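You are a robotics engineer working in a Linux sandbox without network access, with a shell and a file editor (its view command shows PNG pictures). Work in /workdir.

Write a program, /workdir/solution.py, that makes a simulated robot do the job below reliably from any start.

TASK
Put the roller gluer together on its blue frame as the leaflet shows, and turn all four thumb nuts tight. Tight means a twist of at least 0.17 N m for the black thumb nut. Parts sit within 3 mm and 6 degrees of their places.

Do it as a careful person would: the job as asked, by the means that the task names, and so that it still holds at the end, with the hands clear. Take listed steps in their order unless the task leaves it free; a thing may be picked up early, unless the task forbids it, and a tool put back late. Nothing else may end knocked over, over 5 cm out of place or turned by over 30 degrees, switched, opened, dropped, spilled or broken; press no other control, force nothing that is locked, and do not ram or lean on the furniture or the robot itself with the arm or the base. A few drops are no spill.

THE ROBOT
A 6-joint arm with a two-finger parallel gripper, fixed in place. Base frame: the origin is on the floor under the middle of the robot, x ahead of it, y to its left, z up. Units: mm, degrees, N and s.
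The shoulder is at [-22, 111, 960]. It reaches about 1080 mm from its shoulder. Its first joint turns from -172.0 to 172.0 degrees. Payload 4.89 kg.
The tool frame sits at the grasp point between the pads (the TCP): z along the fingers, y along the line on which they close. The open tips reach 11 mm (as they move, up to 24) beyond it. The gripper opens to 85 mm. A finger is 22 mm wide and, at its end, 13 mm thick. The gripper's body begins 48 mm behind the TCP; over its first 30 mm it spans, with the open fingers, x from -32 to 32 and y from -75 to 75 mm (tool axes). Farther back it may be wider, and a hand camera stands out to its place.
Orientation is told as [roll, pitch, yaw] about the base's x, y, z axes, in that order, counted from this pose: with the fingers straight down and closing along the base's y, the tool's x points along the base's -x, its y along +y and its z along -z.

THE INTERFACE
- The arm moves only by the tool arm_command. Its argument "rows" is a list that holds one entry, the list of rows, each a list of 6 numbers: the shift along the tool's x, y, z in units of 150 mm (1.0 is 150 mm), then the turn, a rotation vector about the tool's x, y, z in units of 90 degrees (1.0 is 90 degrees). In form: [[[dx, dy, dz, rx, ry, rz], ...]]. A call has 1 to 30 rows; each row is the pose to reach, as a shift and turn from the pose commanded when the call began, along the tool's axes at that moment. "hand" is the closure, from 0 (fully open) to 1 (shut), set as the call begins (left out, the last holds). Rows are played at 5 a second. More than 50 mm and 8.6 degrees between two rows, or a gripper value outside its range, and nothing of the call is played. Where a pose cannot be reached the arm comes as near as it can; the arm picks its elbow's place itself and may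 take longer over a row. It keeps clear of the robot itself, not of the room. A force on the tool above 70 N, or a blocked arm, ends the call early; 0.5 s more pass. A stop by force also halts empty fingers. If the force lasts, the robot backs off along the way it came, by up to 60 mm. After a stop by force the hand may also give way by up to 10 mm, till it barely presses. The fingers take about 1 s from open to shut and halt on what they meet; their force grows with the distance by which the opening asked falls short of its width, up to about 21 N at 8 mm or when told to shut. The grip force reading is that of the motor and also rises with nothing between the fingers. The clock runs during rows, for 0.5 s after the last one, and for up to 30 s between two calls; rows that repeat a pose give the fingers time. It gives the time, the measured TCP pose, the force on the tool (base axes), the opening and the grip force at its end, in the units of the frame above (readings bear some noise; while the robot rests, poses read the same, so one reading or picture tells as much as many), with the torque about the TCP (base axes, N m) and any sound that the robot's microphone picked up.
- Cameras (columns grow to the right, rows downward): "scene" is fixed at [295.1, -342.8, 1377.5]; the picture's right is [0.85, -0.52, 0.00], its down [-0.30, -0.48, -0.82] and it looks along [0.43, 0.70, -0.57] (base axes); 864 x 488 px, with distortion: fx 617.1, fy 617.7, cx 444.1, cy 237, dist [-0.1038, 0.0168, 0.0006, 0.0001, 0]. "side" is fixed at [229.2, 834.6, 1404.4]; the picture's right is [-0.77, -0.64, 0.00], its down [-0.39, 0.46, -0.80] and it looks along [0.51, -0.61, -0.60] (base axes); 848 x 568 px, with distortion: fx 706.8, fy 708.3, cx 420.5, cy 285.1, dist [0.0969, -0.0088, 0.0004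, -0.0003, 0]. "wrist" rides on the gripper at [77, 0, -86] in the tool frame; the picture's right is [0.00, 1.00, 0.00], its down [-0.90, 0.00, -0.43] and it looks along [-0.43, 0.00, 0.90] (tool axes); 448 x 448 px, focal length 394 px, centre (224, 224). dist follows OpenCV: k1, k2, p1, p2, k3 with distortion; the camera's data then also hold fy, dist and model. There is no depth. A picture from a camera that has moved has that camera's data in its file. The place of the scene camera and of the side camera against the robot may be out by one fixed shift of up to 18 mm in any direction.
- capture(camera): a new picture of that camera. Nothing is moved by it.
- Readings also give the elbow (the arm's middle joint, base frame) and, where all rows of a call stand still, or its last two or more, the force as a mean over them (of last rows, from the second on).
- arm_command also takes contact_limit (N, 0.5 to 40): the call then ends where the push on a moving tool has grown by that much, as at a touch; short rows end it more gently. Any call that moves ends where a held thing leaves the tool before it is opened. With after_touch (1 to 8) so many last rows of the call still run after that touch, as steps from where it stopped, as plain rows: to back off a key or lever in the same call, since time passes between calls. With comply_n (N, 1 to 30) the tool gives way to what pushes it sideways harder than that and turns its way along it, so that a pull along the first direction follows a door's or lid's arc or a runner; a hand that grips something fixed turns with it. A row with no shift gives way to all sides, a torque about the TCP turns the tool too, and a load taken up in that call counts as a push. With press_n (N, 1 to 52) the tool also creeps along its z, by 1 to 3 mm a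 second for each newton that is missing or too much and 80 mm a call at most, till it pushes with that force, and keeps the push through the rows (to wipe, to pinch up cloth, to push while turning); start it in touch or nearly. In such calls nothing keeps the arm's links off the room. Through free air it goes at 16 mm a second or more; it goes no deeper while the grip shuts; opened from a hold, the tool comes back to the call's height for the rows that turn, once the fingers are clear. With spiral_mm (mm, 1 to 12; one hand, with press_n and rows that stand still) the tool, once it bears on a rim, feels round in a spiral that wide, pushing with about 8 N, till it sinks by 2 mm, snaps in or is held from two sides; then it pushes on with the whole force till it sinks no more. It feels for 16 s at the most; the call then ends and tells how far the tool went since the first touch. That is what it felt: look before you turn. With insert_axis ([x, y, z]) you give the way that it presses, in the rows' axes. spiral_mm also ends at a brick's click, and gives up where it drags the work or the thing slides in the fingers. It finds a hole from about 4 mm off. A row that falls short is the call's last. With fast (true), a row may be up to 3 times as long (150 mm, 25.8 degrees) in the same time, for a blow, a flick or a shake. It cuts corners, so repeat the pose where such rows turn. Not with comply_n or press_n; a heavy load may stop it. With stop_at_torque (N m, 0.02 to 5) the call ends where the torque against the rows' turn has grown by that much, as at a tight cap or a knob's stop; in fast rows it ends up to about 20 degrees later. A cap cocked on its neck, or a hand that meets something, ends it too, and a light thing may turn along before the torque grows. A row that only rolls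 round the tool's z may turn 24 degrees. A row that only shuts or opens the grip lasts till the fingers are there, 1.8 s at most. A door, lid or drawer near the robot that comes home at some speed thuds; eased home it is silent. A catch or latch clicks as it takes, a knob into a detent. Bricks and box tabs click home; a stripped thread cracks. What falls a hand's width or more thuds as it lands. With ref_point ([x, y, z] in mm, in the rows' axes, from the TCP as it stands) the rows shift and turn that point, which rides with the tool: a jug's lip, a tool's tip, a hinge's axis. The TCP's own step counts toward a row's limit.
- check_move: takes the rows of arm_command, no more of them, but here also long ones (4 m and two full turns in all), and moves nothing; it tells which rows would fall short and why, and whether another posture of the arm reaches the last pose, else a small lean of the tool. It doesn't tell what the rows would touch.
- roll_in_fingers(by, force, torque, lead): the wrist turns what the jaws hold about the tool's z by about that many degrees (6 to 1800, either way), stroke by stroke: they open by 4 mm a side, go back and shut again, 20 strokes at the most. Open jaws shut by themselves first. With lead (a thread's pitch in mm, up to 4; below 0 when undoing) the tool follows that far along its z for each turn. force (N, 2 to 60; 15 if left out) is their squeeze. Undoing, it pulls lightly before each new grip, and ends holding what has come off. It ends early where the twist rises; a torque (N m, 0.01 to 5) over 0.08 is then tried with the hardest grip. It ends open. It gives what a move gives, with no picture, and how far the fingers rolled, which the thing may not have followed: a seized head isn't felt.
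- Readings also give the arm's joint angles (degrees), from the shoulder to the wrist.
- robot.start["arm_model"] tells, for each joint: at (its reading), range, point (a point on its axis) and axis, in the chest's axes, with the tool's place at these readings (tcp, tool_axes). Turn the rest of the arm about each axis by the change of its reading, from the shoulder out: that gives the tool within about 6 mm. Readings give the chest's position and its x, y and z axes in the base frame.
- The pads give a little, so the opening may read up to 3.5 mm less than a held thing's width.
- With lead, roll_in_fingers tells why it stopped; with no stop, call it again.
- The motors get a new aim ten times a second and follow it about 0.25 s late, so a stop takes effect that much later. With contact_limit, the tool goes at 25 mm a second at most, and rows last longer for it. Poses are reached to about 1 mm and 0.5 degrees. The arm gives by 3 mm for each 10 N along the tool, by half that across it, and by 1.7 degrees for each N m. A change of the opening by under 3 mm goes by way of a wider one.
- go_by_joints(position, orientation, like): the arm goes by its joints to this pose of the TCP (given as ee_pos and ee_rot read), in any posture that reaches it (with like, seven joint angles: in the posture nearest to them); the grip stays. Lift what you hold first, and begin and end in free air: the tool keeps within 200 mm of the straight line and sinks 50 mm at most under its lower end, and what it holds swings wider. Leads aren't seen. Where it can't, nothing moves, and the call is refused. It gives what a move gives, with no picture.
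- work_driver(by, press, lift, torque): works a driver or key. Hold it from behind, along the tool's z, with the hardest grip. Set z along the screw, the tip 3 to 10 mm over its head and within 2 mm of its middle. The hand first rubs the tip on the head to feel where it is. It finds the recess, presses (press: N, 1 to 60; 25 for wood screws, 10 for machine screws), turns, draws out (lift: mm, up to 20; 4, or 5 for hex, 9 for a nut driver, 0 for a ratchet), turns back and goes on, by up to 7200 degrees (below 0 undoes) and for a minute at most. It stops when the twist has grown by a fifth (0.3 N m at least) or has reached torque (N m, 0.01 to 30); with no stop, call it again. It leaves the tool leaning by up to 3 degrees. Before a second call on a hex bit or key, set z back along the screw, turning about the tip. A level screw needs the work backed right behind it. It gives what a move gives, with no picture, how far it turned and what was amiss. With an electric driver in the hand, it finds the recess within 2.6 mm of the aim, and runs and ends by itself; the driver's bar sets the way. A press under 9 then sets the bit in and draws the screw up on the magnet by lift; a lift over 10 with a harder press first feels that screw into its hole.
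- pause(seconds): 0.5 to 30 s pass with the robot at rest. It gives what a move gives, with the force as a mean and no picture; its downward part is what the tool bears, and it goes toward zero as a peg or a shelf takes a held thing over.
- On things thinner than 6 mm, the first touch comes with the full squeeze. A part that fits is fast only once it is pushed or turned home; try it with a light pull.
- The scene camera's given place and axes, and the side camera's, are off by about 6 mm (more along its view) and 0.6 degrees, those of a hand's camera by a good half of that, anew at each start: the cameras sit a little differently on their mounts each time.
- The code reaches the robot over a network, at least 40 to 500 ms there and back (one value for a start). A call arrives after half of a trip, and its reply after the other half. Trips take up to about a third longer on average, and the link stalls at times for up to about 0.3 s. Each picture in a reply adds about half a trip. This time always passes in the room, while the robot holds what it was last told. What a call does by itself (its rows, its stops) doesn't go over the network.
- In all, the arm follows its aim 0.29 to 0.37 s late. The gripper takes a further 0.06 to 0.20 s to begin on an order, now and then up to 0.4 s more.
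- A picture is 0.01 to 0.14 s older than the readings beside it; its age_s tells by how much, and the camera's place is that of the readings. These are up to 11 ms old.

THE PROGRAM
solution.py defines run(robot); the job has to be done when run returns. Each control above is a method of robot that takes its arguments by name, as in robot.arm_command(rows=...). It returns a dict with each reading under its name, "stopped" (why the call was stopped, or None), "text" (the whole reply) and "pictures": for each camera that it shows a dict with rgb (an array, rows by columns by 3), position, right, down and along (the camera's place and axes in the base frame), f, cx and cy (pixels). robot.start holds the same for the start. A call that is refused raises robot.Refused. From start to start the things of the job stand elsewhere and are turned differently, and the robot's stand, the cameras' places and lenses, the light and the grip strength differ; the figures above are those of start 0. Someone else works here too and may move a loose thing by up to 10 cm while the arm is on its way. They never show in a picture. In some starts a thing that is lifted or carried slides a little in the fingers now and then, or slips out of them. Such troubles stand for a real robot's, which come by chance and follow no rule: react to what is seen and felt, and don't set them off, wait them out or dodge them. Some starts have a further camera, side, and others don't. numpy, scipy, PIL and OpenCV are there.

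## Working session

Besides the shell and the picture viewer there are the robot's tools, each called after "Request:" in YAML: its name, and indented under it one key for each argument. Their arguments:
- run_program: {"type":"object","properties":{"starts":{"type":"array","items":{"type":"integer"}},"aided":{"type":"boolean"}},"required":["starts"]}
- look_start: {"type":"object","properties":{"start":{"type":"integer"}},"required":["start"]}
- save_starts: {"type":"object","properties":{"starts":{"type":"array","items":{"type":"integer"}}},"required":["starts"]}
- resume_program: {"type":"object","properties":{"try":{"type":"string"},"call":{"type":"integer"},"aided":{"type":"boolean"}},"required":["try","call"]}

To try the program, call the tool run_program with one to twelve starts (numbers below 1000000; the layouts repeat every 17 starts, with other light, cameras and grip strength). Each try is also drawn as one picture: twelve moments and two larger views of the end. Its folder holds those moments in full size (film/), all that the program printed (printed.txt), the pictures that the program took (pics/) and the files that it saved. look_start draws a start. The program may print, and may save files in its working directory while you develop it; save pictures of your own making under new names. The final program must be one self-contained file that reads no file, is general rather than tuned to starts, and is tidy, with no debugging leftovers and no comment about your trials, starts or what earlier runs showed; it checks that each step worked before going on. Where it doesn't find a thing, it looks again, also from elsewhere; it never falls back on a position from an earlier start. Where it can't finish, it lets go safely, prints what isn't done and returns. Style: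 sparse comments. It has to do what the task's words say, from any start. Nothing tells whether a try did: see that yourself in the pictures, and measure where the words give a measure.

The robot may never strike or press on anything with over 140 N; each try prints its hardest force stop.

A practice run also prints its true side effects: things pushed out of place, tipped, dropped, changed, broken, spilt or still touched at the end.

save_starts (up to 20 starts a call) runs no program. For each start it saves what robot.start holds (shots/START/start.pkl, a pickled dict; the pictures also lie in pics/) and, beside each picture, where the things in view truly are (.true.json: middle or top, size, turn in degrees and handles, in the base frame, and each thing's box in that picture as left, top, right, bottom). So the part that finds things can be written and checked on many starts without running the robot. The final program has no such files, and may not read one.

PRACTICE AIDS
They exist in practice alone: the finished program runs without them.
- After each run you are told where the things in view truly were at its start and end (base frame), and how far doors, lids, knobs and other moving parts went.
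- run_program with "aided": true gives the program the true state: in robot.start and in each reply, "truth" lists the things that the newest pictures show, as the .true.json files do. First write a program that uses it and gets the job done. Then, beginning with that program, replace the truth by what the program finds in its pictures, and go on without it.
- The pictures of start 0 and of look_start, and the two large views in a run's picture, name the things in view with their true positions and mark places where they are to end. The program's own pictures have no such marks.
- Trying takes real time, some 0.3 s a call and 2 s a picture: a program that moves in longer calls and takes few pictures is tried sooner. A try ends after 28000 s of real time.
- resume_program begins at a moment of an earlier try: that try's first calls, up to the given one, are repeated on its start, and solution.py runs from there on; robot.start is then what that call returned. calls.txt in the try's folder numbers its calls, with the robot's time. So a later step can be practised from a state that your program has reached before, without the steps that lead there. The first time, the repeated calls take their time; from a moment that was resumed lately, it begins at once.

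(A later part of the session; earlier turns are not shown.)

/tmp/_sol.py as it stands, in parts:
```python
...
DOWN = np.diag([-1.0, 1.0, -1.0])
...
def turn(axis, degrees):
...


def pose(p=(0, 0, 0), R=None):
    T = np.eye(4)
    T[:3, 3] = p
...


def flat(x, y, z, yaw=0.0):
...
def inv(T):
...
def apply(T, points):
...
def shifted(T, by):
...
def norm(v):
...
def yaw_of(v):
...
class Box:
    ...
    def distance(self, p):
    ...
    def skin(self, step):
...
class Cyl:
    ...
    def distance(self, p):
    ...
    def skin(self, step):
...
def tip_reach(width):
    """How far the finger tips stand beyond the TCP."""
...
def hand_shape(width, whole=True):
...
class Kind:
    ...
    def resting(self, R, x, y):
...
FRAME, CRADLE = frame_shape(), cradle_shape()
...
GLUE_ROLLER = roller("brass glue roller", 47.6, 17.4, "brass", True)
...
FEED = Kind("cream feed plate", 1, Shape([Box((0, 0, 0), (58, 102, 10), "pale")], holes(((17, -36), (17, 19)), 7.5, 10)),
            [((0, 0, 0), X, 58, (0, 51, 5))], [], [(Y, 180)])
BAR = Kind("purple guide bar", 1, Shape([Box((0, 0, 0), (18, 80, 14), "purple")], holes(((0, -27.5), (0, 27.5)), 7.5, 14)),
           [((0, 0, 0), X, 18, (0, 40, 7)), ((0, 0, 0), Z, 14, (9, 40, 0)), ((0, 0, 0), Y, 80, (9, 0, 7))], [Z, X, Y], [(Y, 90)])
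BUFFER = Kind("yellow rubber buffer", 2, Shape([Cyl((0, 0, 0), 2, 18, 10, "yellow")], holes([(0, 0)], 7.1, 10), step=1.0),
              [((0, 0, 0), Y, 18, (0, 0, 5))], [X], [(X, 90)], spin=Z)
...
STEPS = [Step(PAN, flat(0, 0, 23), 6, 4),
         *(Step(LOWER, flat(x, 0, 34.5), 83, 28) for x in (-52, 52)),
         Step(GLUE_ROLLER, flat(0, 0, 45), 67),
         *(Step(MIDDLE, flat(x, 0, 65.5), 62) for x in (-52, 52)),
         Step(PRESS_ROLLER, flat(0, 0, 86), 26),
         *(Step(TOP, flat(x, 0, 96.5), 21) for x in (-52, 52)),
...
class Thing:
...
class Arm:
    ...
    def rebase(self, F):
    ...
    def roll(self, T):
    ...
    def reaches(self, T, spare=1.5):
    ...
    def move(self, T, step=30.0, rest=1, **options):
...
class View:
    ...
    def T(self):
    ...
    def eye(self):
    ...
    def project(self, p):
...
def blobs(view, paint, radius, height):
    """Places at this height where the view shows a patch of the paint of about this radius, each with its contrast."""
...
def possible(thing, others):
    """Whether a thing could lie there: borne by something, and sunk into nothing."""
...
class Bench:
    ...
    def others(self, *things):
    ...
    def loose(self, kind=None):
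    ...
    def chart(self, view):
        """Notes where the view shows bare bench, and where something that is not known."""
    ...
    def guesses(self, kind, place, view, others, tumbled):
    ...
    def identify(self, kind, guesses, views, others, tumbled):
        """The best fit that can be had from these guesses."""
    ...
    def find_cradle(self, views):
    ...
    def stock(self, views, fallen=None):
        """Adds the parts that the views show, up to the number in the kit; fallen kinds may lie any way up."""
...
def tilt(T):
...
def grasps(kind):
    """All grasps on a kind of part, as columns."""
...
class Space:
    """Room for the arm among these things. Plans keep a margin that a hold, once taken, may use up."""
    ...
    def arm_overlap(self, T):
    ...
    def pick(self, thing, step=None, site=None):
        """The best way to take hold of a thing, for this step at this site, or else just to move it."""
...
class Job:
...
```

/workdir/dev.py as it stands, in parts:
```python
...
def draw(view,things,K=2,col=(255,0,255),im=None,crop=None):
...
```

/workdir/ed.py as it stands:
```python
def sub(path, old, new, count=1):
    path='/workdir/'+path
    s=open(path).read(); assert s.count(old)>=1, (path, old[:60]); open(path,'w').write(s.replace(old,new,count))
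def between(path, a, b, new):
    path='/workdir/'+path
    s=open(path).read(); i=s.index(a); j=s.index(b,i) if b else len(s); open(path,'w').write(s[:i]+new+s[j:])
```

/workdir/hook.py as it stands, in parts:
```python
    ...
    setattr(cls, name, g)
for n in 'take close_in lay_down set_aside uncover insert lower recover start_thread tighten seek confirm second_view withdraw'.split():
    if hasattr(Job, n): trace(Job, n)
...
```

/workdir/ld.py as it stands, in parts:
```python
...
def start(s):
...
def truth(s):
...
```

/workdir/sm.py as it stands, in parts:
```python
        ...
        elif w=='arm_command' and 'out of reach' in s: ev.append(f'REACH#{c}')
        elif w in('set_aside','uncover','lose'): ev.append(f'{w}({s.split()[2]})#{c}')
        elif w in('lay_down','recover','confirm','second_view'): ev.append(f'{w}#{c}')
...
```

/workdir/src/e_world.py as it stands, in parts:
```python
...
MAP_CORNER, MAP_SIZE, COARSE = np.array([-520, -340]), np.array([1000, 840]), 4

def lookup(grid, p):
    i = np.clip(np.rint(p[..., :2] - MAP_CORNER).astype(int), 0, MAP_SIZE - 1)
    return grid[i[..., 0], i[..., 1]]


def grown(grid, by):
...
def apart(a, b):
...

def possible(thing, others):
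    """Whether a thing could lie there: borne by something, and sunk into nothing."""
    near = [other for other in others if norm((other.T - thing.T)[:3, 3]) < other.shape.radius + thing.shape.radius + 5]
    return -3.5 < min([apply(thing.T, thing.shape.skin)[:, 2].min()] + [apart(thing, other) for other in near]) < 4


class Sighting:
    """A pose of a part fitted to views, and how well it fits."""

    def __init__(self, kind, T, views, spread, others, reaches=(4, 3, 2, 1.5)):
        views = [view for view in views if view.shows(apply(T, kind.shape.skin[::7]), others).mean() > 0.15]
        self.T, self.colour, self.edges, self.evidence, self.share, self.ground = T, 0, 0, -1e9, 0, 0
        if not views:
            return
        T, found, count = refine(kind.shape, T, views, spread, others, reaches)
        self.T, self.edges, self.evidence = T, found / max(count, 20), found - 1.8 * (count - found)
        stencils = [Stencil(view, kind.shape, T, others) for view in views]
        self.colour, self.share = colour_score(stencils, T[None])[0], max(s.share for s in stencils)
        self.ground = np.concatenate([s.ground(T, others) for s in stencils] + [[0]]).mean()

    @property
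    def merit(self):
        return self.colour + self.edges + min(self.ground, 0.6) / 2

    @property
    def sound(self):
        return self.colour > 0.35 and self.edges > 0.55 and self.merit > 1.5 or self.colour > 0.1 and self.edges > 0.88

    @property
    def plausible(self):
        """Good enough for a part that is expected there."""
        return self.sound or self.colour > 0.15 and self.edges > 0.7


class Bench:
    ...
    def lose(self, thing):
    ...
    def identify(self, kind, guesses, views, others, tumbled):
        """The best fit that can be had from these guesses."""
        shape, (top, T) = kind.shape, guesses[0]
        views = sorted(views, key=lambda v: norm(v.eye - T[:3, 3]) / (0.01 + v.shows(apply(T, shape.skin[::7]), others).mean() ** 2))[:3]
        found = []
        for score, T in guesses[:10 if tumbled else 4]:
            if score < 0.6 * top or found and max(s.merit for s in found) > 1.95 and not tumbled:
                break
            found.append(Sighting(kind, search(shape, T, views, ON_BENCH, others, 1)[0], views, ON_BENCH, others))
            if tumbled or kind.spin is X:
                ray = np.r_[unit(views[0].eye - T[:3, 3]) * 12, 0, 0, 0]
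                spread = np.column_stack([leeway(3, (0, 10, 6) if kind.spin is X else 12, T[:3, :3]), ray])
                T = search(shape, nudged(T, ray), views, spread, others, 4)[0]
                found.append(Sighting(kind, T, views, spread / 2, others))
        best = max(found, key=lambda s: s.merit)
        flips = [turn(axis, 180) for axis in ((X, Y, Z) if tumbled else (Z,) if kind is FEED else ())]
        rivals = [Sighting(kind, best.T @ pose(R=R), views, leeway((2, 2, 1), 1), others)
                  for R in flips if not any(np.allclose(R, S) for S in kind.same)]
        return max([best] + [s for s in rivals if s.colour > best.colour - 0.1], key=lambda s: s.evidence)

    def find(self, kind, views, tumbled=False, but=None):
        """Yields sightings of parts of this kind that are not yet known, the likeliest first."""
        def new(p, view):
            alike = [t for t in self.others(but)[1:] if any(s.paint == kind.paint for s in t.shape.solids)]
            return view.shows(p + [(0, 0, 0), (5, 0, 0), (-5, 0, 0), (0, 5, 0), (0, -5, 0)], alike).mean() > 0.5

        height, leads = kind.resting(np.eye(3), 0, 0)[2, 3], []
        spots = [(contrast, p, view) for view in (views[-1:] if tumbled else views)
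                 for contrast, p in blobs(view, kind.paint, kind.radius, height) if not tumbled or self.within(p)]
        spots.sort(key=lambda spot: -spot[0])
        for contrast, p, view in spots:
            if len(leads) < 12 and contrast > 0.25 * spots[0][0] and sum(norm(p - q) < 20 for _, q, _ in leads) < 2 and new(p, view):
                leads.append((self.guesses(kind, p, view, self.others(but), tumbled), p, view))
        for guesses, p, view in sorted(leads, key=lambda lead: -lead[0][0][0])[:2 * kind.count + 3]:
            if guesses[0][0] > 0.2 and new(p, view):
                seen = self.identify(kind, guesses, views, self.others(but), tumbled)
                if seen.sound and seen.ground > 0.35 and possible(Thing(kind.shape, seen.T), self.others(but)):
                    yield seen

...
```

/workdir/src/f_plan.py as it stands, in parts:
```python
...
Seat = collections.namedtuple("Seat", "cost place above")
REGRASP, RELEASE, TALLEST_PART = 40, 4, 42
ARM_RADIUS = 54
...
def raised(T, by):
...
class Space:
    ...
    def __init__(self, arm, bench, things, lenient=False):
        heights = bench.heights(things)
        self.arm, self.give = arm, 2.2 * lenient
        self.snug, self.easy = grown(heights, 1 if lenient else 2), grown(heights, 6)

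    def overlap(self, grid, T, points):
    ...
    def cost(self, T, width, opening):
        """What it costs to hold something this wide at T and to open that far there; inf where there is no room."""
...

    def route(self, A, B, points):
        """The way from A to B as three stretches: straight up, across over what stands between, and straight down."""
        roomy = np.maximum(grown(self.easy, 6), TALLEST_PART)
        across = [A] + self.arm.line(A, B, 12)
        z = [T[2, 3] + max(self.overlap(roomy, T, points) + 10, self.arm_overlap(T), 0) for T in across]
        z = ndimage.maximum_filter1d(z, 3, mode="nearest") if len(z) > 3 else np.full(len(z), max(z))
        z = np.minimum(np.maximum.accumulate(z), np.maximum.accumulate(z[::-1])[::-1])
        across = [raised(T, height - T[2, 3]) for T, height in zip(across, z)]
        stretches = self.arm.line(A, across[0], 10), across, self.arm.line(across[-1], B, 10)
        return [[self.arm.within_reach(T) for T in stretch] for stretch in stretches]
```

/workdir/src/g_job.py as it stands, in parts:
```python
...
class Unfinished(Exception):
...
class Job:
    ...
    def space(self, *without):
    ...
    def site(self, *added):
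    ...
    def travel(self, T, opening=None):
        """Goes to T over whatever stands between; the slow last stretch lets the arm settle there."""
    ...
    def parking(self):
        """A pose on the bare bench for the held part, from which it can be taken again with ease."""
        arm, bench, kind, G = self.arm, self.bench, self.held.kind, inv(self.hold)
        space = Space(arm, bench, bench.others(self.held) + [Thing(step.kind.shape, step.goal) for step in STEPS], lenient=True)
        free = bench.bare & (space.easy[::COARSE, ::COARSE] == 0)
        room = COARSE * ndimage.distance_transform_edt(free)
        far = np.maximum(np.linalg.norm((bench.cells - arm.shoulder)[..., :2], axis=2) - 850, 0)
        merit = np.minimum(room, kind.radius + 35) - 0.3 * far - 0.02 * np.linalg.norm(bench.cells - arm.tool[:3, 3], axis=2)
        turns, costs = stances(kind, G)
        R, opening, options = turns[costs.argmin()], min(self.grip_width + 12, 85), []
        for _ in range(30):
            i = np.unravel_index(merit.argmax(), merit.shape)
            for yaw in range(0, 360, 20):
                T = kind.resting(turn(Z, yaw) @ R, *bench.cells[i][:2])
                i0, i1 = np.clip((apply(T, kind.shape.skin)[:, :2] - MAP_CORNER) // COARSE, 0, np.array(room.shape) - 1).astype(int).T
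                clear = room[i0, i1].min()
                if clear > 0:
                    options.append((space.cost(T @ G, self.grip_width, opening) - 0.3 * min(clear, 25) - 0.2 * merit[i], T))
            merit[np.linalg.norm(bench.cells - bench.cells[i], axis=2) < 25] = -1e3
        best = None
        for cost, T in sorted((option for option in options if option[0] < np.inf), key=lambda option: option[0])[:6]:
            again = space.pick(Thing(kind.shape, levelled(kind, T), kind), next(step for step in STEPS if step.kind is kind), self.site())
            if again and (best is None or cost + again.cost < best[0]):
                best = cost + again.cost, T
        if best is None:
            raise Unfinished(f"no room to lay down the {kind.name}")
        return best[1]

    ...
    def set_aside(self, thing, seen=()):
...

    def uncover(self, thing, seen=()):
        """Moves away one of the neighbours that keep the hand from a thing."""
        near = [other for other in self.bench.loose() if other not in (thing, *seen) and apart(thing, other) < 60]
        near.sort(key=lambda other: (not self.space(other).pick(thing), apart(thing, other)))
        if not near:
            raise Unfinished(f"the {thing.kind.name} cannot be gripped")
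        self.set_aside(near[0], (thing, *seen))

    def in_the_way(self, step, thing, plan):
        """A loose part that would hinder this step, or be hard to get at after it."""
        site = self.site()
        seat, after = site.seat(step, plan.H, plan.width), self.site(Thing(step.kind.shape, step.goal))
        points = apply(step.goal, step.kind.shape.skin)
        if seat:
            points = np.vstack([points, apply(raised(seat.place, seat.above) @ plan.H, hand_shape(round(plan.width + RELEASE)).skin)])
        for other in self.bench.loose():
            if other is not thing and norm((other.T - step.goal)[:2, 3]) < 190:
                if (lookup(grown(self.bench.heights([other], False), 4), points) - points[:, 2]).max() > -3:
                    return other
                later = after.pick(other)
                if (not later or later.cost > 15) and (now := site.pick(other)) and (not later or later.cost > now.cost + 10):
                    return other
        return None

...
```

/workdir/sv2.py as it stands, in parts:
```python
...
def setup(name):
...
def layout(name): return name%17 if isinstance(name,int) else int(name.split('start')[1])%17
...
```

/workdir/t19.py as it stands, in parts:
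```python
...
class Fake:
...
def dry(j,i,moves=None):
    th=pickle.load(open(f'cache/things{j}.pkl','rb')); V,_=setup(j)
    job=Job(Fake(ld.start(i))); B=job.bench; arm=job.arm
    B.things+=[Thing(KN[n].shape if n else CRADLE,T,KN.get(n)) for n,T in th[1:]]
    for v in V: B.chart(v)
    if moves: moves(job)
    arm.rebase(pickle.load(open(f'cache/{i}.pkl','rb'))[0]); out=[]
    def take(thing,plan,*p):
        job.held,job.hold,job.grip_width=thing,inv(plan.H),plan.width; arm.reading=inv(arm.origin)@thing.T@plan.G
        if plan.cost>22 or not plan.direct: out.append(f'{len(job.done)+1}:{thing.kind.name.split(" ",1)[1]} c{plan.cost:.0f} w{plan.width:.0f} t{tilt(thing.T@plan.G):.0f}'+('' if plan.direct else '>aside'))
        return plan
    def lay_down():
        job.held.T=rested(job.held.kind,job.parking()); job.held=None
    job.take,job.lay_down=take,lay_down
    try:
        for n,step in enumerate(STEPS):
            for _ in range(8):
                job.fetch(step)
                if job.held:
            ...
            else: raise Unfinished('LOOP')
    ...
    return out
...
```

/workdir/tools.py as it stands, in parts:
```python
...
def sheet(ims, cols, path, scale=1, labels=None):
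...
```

```bash
cd /workdir && cat > t18.py <<'E'
from sv2 import *
ims=[]
for name,k in (('022_start42',GLUE_ROLLER),('022_start45',GLUE_ROLLER),('022_start40',BAR)):
    V,F=setup(name); B=Bench(); B.find_cradle(V); B.stock(V)
    tr=[t for t in ld.truth(layout(name)) if t['name']==k.name][0]; c=apply(inv(F),tr['centre']); print(name,c, tr['yaw'],[(t.kind.name,t.T[:3,3]) for t in B.loose() if norm(t.T[:3,3]-c)<100])
    vs=sorted(V,key=lambda v:norm(v.project(c)-(224,200)))[:3]
    ims+=[draw(v,B.things[1:],3,crop=(c,90)) for v in vs]
    o=B.others(*B.loose(k))
    for i,v in enumerate(V):
        for con,p in blobs(v,k.paint,k.radius,k.resting(np.eye(3),0,0)[2,3]):
            if norm(p-c)<40:
                g=B.guesses(k,p,v,o,False); s=B.identify(k,g,V,o,False)
                print(i,round(con,2),p,[(round(a,2),round(yaw_of(T[:,0]))) for a,T in g[:4]],s.T[:3,3],s.T[:3,0],np.round([s.colour,s.edges,s.ground],2),s.sound,possible(Thing(k.shape,s.T),o))
sheet(ims,3,'/tmp/a.png')
E
OMP_NUM_THREADS=1 python t18.py
```

```text
022_start42 [ 99.87 153.63  33.13] -178.0 [('black thumb nut', array([121.76, 240.94,   8.  ]))]
3 0.06 [ 79.69 156.62  23.79] [(np.float64(0.35), -60), (np.float64(0.31), -75), (np.float64(0.28), 60), (np.float64(0.28), 120)] [ 92.59 166.65  24.81] [ 0.11 -0.99  0.04] [0.33 0.46 0.4 ] False True
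5 0.25 [ 85.58 188.1   23.79] [(np.float64(0.35), -120), (np.float64(0.34), 180), (np.float64(0.34), 150), (np.float64(0.32), -165)] [ 80.93 180.4   31.03] [-0.95 -0.13  0.28] [0.17 0.22 0.75] False False
6 0.27 [ 86.44 171.09  23.79] [(np.float64(0.51), -90), (np.float64(0.32), -75), (np.float64(0.31), 90), (np.float64(0.3), -105)] [ 99.61 167.5   34.16] [ 0.03 -1.   -0.04] [0.56 0.95 0.48] True False
6 0.28 [104.   173.73  23.79] [(np.float64(0.46), -90), (np.float64(0.37), -75), (np.float64(0.29), -60), (np.float64(0.29), 90)] [ 99.61 167.5   34.16] [ 0.03 -1.   -0.04] [0.56 0.95 0.48] True False
7 0.3 [113.18 173.82  23.79] [(np.float64(0.5), -90), (np.float64(0.3), 90), (np.float64(0.29), -105), (np.float64(0.28), 105)] [ 99.61 167.5   34.16] [ 0.03 -1.   -0.04] [0.56 0.95 0.48] True False
022_start45 [-19.05 155.55  35.79] -178.0 [('brass glue roller', array([-31.  , 154.43,  36.14]))]
0 0.31 [-35.97 153.17  23.79] [(np.float64(0.75), 0), (np.float64(0.6), 180), (np.float64(0.51), 15), (np.float64(0.4), -15)] [-31.   154.47  36.03] [1.   0.04 0.  ] [0.74 0.91 0.96] True True
1 0.31 [-43.36 167.62  23.79] [(np.float64(0.66), 0), (np.float64(0.55), 15), (np.float64(0.52), -15), (np.float64(0.51), 180)] [-31.   154.46  36.04] [1.   0.04 0.  ] [0.75 0.91 0.96] True True
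2 0.32 [-24.58 160.03  23.79] [(np.float64(0.74), 0), (np.float64(0.66), 180), (np.float64(0.56), 165), (np.float64(0.51), -165)] [-31.   154.43  36.14] [-1.   -0.04  0.  ] [0.55 0.77 0.91] True True
3 0.3 [-30.78 177.19  23.79] [(np.float64(0.43), -165), (np.float64(0.41), 0), (np.float64(0.39), 15), (np.float64(0.34), 30)] [-30.94 154.57  35.73] [1.   0.04 0.  ] [0.7  0.85 0.95] True True
3 0.29 [-27.93 145.07  23.79] [(np.float64(0.39), 0), (np.float64(0.38), 180), (np.float64(0.32), -165), (np.float64(0.3), 165)] [-30.99 154.47  36.04] [1.   0.04 0.  ] [0.74 0.91 0.96] True True
4 0.44 [-32.13 141.88  23.79] [(np.float64(0.66), 15), (np.float64(0.6), -165), (np.float64(0.35), 75), (np.float64(0.33), -150)] [-31.   154.47  36.  ] [1.   0.04 0.  ] [0.75 0.91 0.96] True True
7 0.3 [-36.76 165.97  23.79] [(np.float64(0.51), 0), (np.float64(0.34), 180), (np.float64(0.3), -15), (np.float64(0.3), 15)] [-31.   154.46  36.04] [1.   0.04 0.  ] [0.74 0.91 0.96] True True
8 0.38 [-24.86 168.46  23.79] [(np.float64(0.71), 0), (np.float64(0.54), 180), (np.float64(0.51), 15), (np.float64(0.39), -165)] [-30.99 154.47  36.03] [1.   0.04 0.  ] [0.74 0.91 0.96] True True
022_start40 [ 38.39 236.64   7.42] 18.0 [('brass glue roller', array([ 63.31, 155.4 ,  25.24])), ('purple guide bar', array([ 35.25, 235.87,   7.  ]))]
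0 0.38 [ 12.15 234.21   7.  ] [(np.float64(0.59), 60), (np.float64(0.55), 45), (np.float64(0.48), 75), (np.float64(0.48), 120)] [ 28.78 233.89   7.  ] [-0.32  0.95  0.  ] [0.58 0.51 0.72] False True
1 0.18 [ 14.46 228.47   7.  ] [(np.float64(0.45), 120), (np.float64(0.44), 135), (np.float64(0.43), 105), (np.float64(0.42), 75)] [ 35.25 235.87   7.  ] [-0.31  0.95  0.  ] [0.79 0.63 0.72] True True
6 0.3 [ 60.61 242.59   7.  ] [(np.float64(0.52), 105), (np.float64(0.5), 120), (np.float64(0.48), 135), (np.float64(0.42), 150)] [ 55.49 242.51   7.  ] [-0.31  0.95  0.  ] [0.49 0.48 0.73] False True
7 0.24 [  9.16 227.39   7.  ] [(np.float64(0.36), 105), (np.float64(0.33), 90), (np.float64(0.32), 120), (np.float64(0.29), 75)] [ 22.84 231.78   7.  ] [-0.31  0.95  0.  ] [0.51 0.53 0.69] False True
7 0.27 [ 64.98 243.85   7.  ] [(np.float64(0.42), 120), (np.float64(0.38), 105), (np.float64(0.37), 135), (np.float64(0.34), 150)] [ 50.64 240.95   7.  ] [-0.31  0.95  0.  ] [0.56 0.49 0.72] False True
```

View /tmp/a.png

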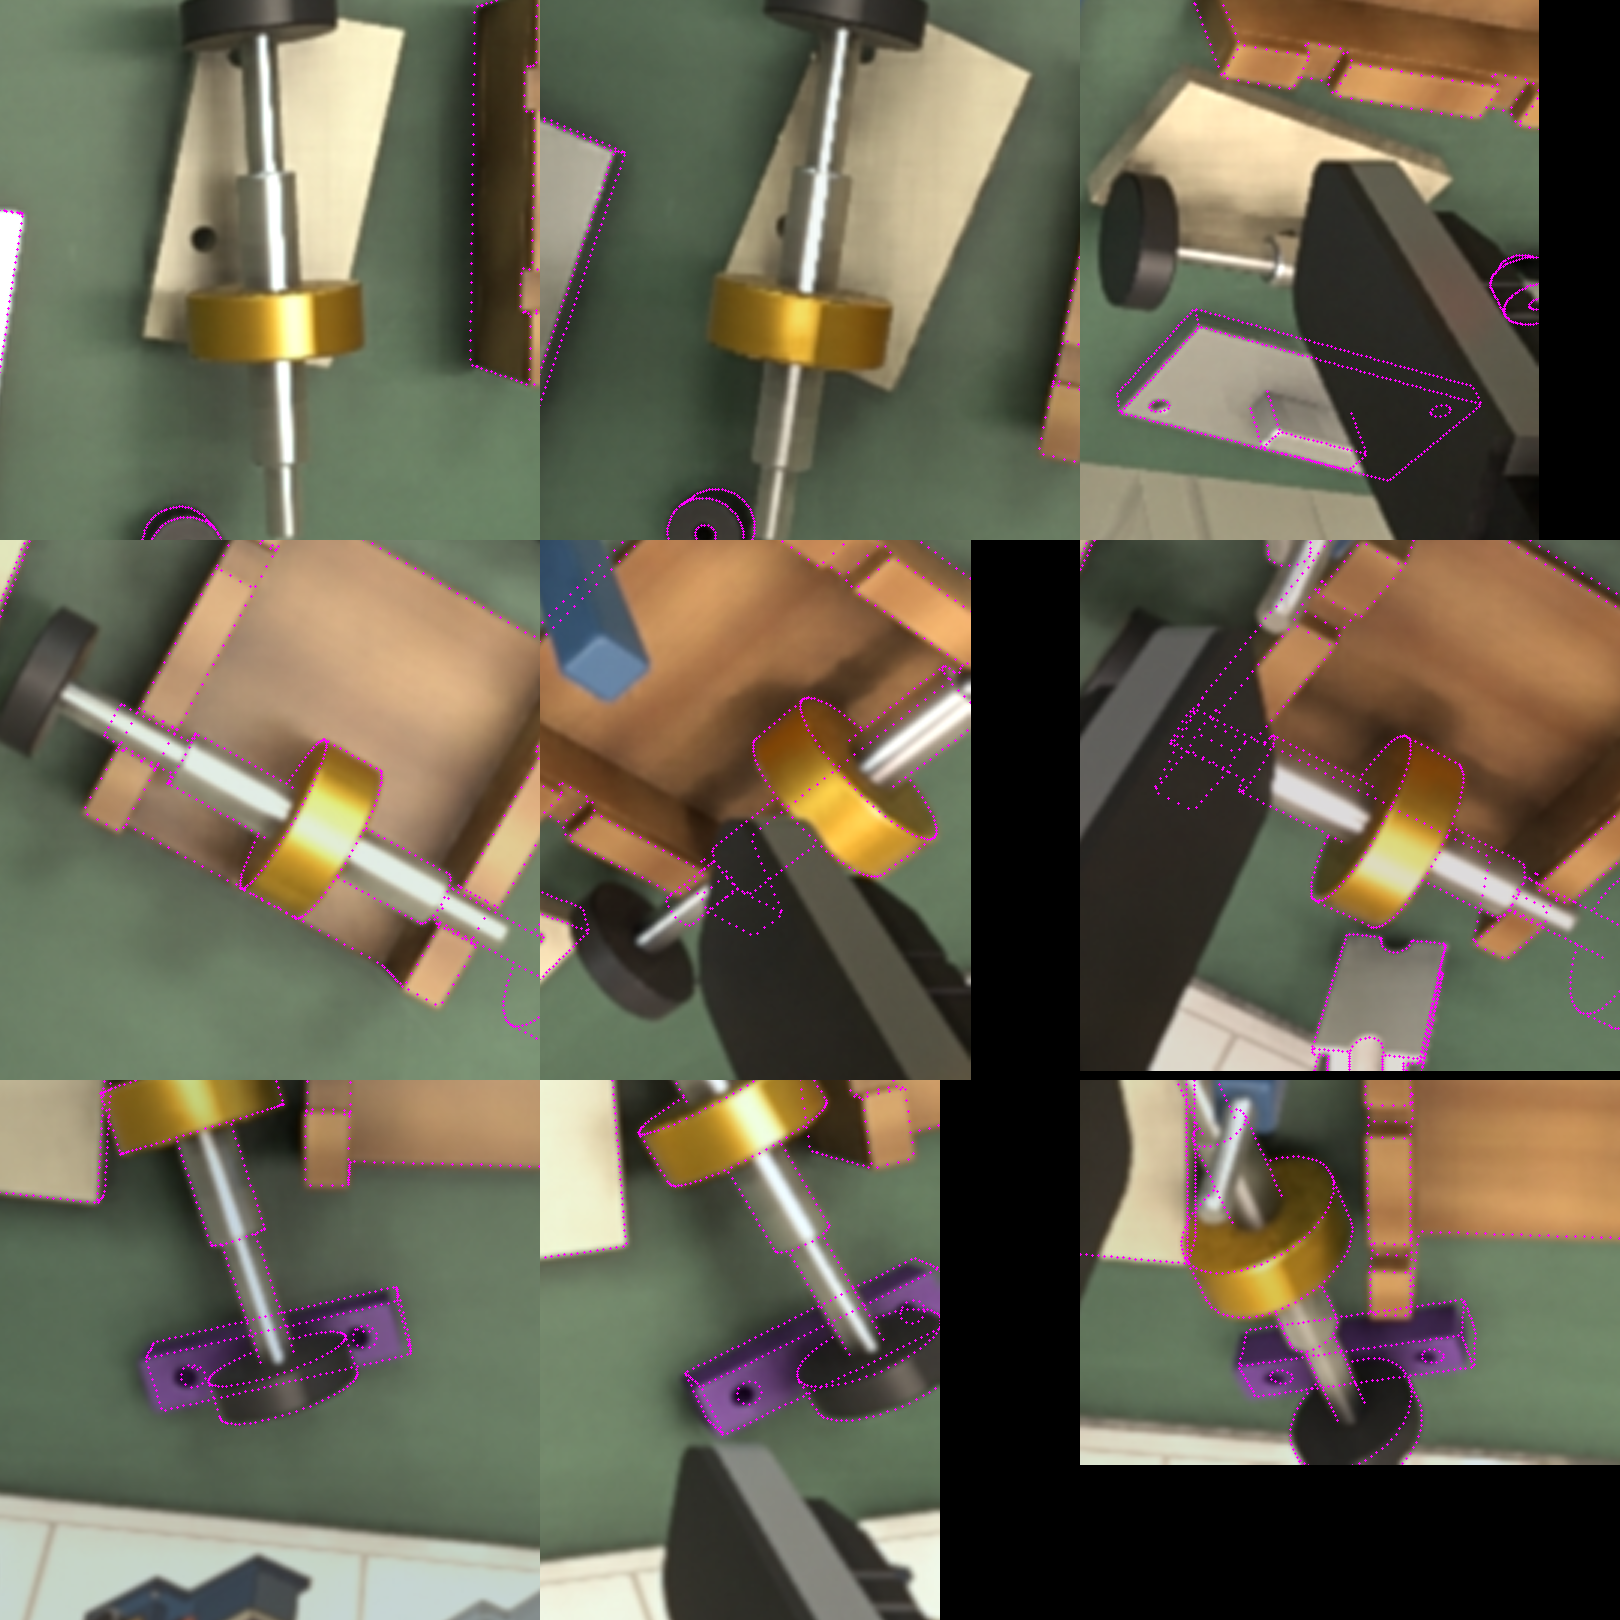

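```bash
cd /workdir && python - <<'E'
from ed import *
between('src/e_world.py','def possible(','class Sighting','''def possible(thing, others):
    """Whether a thing could lie there: sunk into nothing, and borne by something; a roller may lie on a part not yet found."""
    near = [other for other in others if norm((other.T - thing.T)[:3, 3]) < other.shape.radius + thing.shape.radius + 5]
    clearance = min([apply(thing.T, thing.shape.skin)[:, 2].min()] + [apart(thing, other) for other in near])
    return -3.5 < clearance < (22 if thing.kind.spin is X else 4)


''')
s=open('src/e_world.py').read()
s=s.replace('possible(Thing(kind.shape, seen.T), ','possible(Thing(kind.shape, seen.T, kind), ').replace('(Z,) if kind is FEED else ()','(Z,) if kind in (FEED, GLUE_ROLLER) else ()')
open('src/e_world.py','w').write(s)
E
(OMP_NUM_THREADS=1 python sv2.py '["022_start42","022_start45",8,6]' > /tmp/o0 2>&1 & OMP_NUM_THREADS=1 python t19.py '[(i,i) for i in range(17)]' > /tmp/o1 2>&1; wait); cat /tmp/o0 /tmp/o1 | cut -c1-260
```

```text
Still running in the background as job /tmp/bash_jobs.1000/eda5323a774f (pid 6674).
```

```bash
cat /tmp/o0 /tmp/o1 | cut -c1-260
```

```text
022_start42 20 [] [('glue', [0.58, 0.95, 0.97])] 18
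022_start45 20 [] [('lower', [0.42, 0.99, 0.96])] 22
8 20 [] [('glue', [0.61, 0.97, 0.98])] 17
6 20 ['purple guide bar off 3.5 yaw 6'] [('guide', [0.72, 0.74, 0.64])] 15
0 0 ['7:press roller c48 w32 t18'] 55
1 1 ['7:press roller c46 w44 t0', '10:rubber buffer c6 w18 t0>aside', '15:feed plate c42 w58 t0>aside'] 27
2 2 ['1:glue roller c8 w48 t9>aside'] 20
3 3 ['1:glue pan c55 w44 t15>aside', '10:rubber buffer c6 w18 t0>aside'] 31
4 4 ['3:lower bearing c30 w19 t25', '4:glue roller c35 w48 t19', '7:press roller c43 w44 t0', '12:rubber buffer c34 w18 t10'] 23
5 5 ['1:glue pan c58 w44 t20>aside', '3:lower bearing c27 w19 t15'] 38
7 7 ['1:glue pan c61 w70 t30>aside', '6:middle bearing c31 w19 t30', '7:press roller c42 w44 t0'] 27
8 8 [] 16
9 9 ['12:thumb nut c1 w24 t0>aside', 'FAIL the yellow rubber buffer cannot be gripped'] 63
10 10 ['4:glue roller c28 w17 t2', '6:middle bearing c61 w34 t20>aside', '7:press roller c43 w44 t0', '12:rubber buffer c24 w18 t0', '16:guide bar c68 w80 t20>aside'] 29
11 11 ['3:lower bearing c27 w19 t5', '4:press roller c14 w32 t10>aside', '9:top bearing c55 w34 t15>aside', '18:thumb nut c23 w24 t5'] 87
12 12 ['1:glue pan c115 w3 t32>aside', '1:glue roller c11 w17 t2>aside', '3:lower bearing c33 w19 t25', '6:middle bearing c54 w34 t15>aside', '7:press roller c46 w44 t0', '9:top bearing c54 w34 t15>aside', '12:rubber buffer c60 w18 t25', '16:guide bar c51 w18 
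13 13 ['1:press roller c17 w16 t4>aside', '1:glue pan c74 w44 t35>aside', '4:glue roller c31 w17 t2', '9:top bearing c33 w19 t30'] 33
14 14 ['4:glue roller c28 w17 t2', '18:thumb nut c54 w24 t15>aside'] 56
```

```bash
cd /workdir && cat /tmp/o1 | tail -2 | cut -c1-200; cat > t18.py <<'E'
from t19 import *
j=9
th=pickle.load(open(f'cache/things{j}.pkl','rb')); V,_=setup(j)
job=Job(Fake(ld.start(j))); B=job.bench; arm=job.arm
B.things+=[Thing(KN[n].shape if n else CRADLE,T,KN.get(n)) for n,T in th[1:]]
for v in V: B.chart(v)
arm.rebase(pickle.load(open(f'cache/{j}.pkl','rb'))[0]); print(arm.shoulder)
for t in B.loose(): print(t.kind.name,t.T[:3,3])
for t in B.loose(BUFFER):
    for n in range(0,12):
        sp=Space(arm,B,B.things[:2]+[t]+[Thing(s.kind.shape,s.goal) for s in STEPS[:n]]); p=sp.pick(t); print(n,p and (round(p.cost),round(tilt(t.T@p.G))),end='; ')
    print()
sheet([draw(v,[],1) for v in V[:6]],3,'/tmp/a.png')
E
OMP_NUM_THREADS=1 python t18.py
```

```text
13 13 ['1:press roller c17 w16 t4>aside', '1:glue pan c74 w44 t35>aside', '4:glue roller c31 w17 t2', '9:top bearing c33 w19 t30'] 33
14 14 ['4:glue roller c28 w17 t2', '18:thumb nut c54 w24 t15>aside'] 56
[ 204.1  -515.92  219.1 ]
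green press roller [-18.24 167.79  21.46]
brass glue roller [ 96.59 112.58  23.96]
orange glue pan [-218.17  141.84   12.  ]
purple guide bar [-152.23  187.75    7.  ]
red top bearing [-230.26    5.32   10.5 ]
red top bearing [-187.6   -19.15   10.5 ]
yellow rubber buffer [ 61.76 -61.93   5.  ]
yellow rubber buffer [126.93  80.51   5.  ]
brass lower bearing [-119.08   21.73   10.5 ]
brass lower bearing [-208.91 -130.58   10.5 ]
silver bridge plate [211.93  18.21  13.  ]
cream feed plate [ 95.3  194.22   5.  ]
white middle bearing [-151.98 -118.72   20.5 ]
white middle bearing [-190.13   36.88   20.5 ]
black thumb nut [ 126.02 -113.74    8.  ]
black thumb nut [-130.52  -41.      8.  ]
black thumb nut [ -68.27 -120.13    8.  ]
black thumb nut [  79.7  -106.36    8.  ]
0 None; 1 None; 2 None; 3 None; 4 None; 5 None; 6 None; 7 None; 8 None; 9 None; 10 None; 11 None; 
0 (4, 0); 1 (4, 0); 2 (4, 0); 3 (4, 0); 4 (4, 0); 5 (4, 0); 6 (4, 0); 7 (4, 0); 8 (4, 0); 9 (4, 0); 10 (4, 0); 11 (4, 0); 
```

View /tmp/a.png

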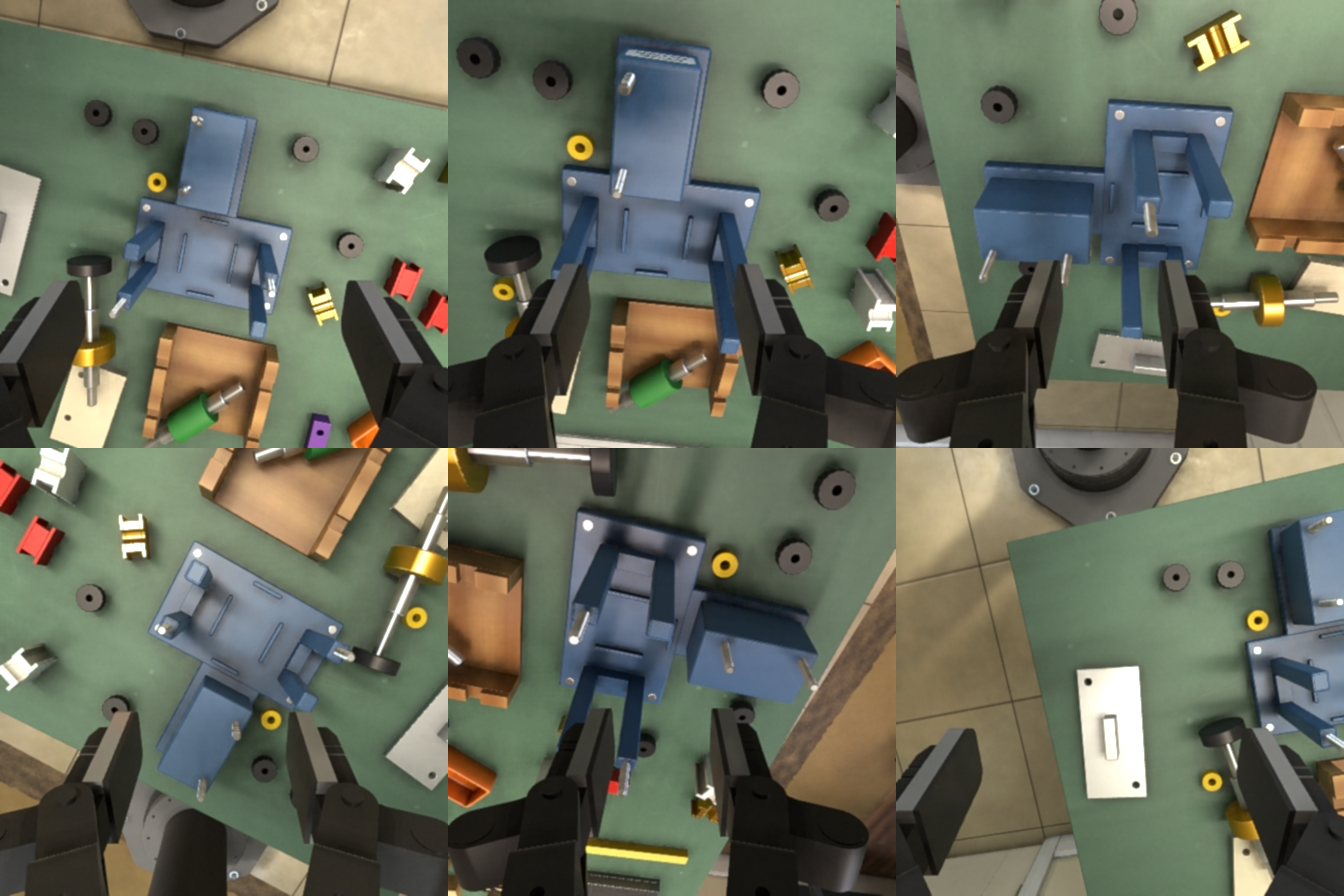

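```bash
cd /workdir && cat > t18.py <<'E'
from t19 import *
j=9
th=pickle.load(open(f'cache/things{j}.pkl','rb')); V,_=setup(j)
job=Job(Fake(ld.start(j))); B=job.bench; arm=job.arm
B.things+=[Thing(KN[n].shape if n else CRADLE,T,KN.get(n)) for n,T in th[1:]]
for v in V: B.chart(v)
arm.rebase(pickle.load(open(f'cache/{j}.pkl','rb'))[0])
t=B.loose(BUFFER)[0]; T0=t.T
flaws,G,H,w,sp_=grasps(BUFFER); print(len(G))
for n in (0,10):
  obs=[B.things[0]]+[Thing(s.kind.shape,s.goal) for s in STEPS[:n]]
  P=np.vstack([apply(o.T,o.shape.skin) for o in obs]); P=P[np.linalg.norm(P-T0[:3,3],axis=1)<200]
  res=[]
  for yaw in (0,5,10):
    T=T0@flat(0,0,0,yaw); tools=T@G
    for i in np.flatnonzero((tilt(tools)<63)&(flaws<22)&(tools[:,0,2]<0.01)&(tools[:,1,2]>-0.3)):
        hs=hand_shape(25); A=tools[i]@pose((0,0,tip_reach(18)-tip_reach(25)))
        p=apply(A,hs.skin[::1]); low=p[:,2].min()
        if low<1 or not arm.reaches(A): continue
        q=p[p[:,2]<135][::2]; d=min(o.shape.distance(apply(inv(o.T),q)).min() for o in obs[:1])
        if d>0.5:
            d=min(d,hs.distance(apply(inv(A),P)).min())
            if d>0.5: res.append((d,low,flaws[i],tilt(A),yaw_of(A[:,1])%180,arm.roll(A),Space(arm,B,obs).arm_overlap(A) if d>3 else 0))
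  res.sort(reverse=True); print(n,len(res)); print(np.array(res[:14]))
E
time OMP_NUM_THREADS=1 python t18.py
```

```text
60336
0 6
[[  1.05   1.63  21.34  10.    53.8  121.75   0.  ]
 [  0.85   3.33  21.16   5.    53.8  124.08   0.  ]
 [  0.77   1.83  14.26   5.    53.8  124.1    0.  ]
 [  0.66   1.63  21.34  10.    53.8  -58.25   0.  ]
 [  0.65   3.33  21.16   5.    53.8  -55.92   0.  ]
 [  0.57   1.83  14.26   5.    53.8  -55.9    0.  ]]
10 3
[[  1.05   1.63  21.34  10.    53.8  121.75   0.  ]
 [  0.66   1.63  21.34  10.    53.8  -58.25   0.  ]
 [  0.65   3.33  21.16   5.    53.8  -55.92   0.  ]]
real	1m30.975s
user	1m30.292s
sys	0m0.350s
```

```bash
cd /workdir && python - <<'E'
from ed import *
sub('src/f_plan.py','REGRASP, RELEASE, TALLEST_PART = 40, 4, 42','REGRASP, RELEASE, TALLEST_PART, SHOVE = 40, 4, 42, 40')
sub('src/f_plan.py','''        self.arm, self.give = arm, 2.2 * lenient
        self.snug, self.easy = grown(heights, 1 if lenient else 2), grown(heights, 6)
''','''        self.arm, self.bench, self.give = arm, bench, 2.2 * lenient
        self.snug, self.easy = grown(heights, 1 if lenient else 2), grown(heights, 6)

    def room(self):
        """For each coarse cell, how far the free bench reaches round it."""
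        return COARSE * ndimage.distance_transform_edt(self.bench.bare & (self.easy[::COARSE, ::COARSE] == 0))
''')
sub('src/f_plan.py','''    def route(self''','''    def shove(self, thing, without):
        """How the shut fingers can push a cornered part into the open: their pose behind it, and the way to go."""
        hand, body, middle = hand_shape(1).skin, apply(thing.T, thing.shape.skin), thing.T[:3, 3]
        room, options = without.room(), []
        turns = [turn(Z, a) @ turn(Y, lean) @ turn(Z, roll) @ DOWN
                 for a in range(0, 360, 30) for lean in (15, 30, 45) for roll in range(0, 180, 30)]
        for way in (turn(Z, bearing) @ X for bearing in range(0, 360, 15)):
            clear = lookup(room, middle + SHOVE * way, COARSE)
            path = body + np.arange(5, SHOVE + 6, 5)[:, None, None] * way
            if clear < 8 or (lookup(without.snug, path) > path[..., 2] + 1.5).mean(1).max() > 0.05:
                continue
            for R, back in itertools.product(turns, (3, 7)):
                points = hand @ R.T
                tip = points[points[:, 2] < points[:, 2].min() + 1].mean(0)
                T = pose(middle + (((body - middle) @ way).min() - back) * way - tip, R)
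                T = raised(T, self.overlap(self.snug, T, hand) + 1.2)
                bite = body[:, 2].max() - T[2, 3] - tip[2]
                if bite > 2.5:
                    options.append((2 * min(bite, 7) + 0.3 * min(clear, 30) - tilt(T) / 15, T, way))
        for _, T, way in sorted(options, key=lambda option: -option[0]):
            for pushing in (T, T @ flat(0, 0, 0, 180)):
                if all(without.cost(shifted(pushing, d * way + 0.1 * Z), 1, 1) < np.inf for d in range(0, SHOVE + 11, 5)):
                    return pushing, way
        return None

    def route(self''')
sub('src/e_world.py','''def lookup(grid, p):
    i = np.clip(np.rint(p[..., :2] - MAP_CORNER).astype(int), 0, MAP_SIZE - 1)
''','''def lookup(grid, p, cell=1):
    i = np.clip(np.rint((p[..., :2] - MAP_CORNER) / cell).astype(int), 0, MAP_SIZE // cell - 1)
''')
sub('src/g_job.py','''        free = bench.bare & (space.easy[::COARSE, ::COARSE] == 0)
        room = COARSE * ndimage.distance_transform_edt(free)
''','''        room = space.room()
''')
sub('src/g_job.py','''                i0, i1 = np.clip((apply(T, kind.shape.skin)[:, :2] - MAP_CORNER) // COARSE, 0, np.array(room.shape) - 1).astype(int).T
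                clear = room[i0, i1].min()
''','''                clear = lookup(room, apply(T, kind.shape.skin), COARSE).min()
''')
between('src/g_job.py','''    def uncover(self''','''    def in_the_way''','''    def shove(self, thing, start, way):
        self.travel(raised(start, 12), 1)
        self.bench.lose(thing)
        if self.arm.move(start, 3, contact_limit=6):
            self.arm.move(shifted(start, (SHOVE + 5) * way), 5, contact_limit=8)
        self.arm.move(raised(self.arm.tool, 20), 10)

    def uncover(self, thing, seen=()):
        """Pushes a part out of its corner, or moves away one of the neighbours that keep the hand from it."""
        if not self.site().pick(thing) and (push := self.space().shove(thing, self.space(thing))):
            return self.shove(thing, *push)
        near = [other for other in self.bench.loose() if other not in (thing, *seen) and apart(thing, other) < 60]
        near.sort(key=lambda other: (not self.space(other).pick(thing), apart(thing, other)))
        if not near:
            raise Unfinished(f"the {thing.kind.name} cannot be gripped")
        self.set_aside(near[0], (thing, *seen))

''')
sub('src/g_job.py','''                if (not later or later.cost > 15) and (now := site.pick(other)) and (not later or later.cost > now.cost + 10):
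                    return other
''','''                if not later or later.cost > 15 and (now := site.pick(other)) and later.cost > now.cost + 10:
                    return other
''')
sub('hook.py','seek confirm','seek shove confirm')
sub('sm.py',"w in('set_aside','uncover','lose')","w in('set_aside','uncover','lose','shove')")
sub('t19.py','''    job.take,job.lay_down=take,lay_down
''','''    def shove(thing,T,way): out.append(f'{len(job.done)+1}:SHOVE {thing.kind.name} {way[:2]} t{tilt(T):.0f} z{apply(T,hand_shape(1).skin)[:,2].min():.1f}'); thing.T=shifted(thing.T,36*way)
    job.take,job.lay_down,job.shove=take,lay_down,shove
''')
E
tail -2 /tmp/o1 | cut -c1-200; OMP_NUM_THREADS=1 python t19.py '[(9,9)]'
```

```text
15 15 ['3:lower bearing c27 w19 t15', '9:top bearing c24 w19 t15', '15:feed plate c24 w58 t5', '16:guide bar c41 w18 t30'] 33
16 16 ['1:glue pan c41 w70 t5', '3:lower bearing c50 w34 t0>aside', '9:rubber buffer c9 w18 t0>aside', '10:rubber buffer c11 w18 t0>aside'] 64
9 9 ['1:thumb nut c0 w24 t0>aside', 'FAIL the yellow rubber buffer cannot be gripped'] 51
```

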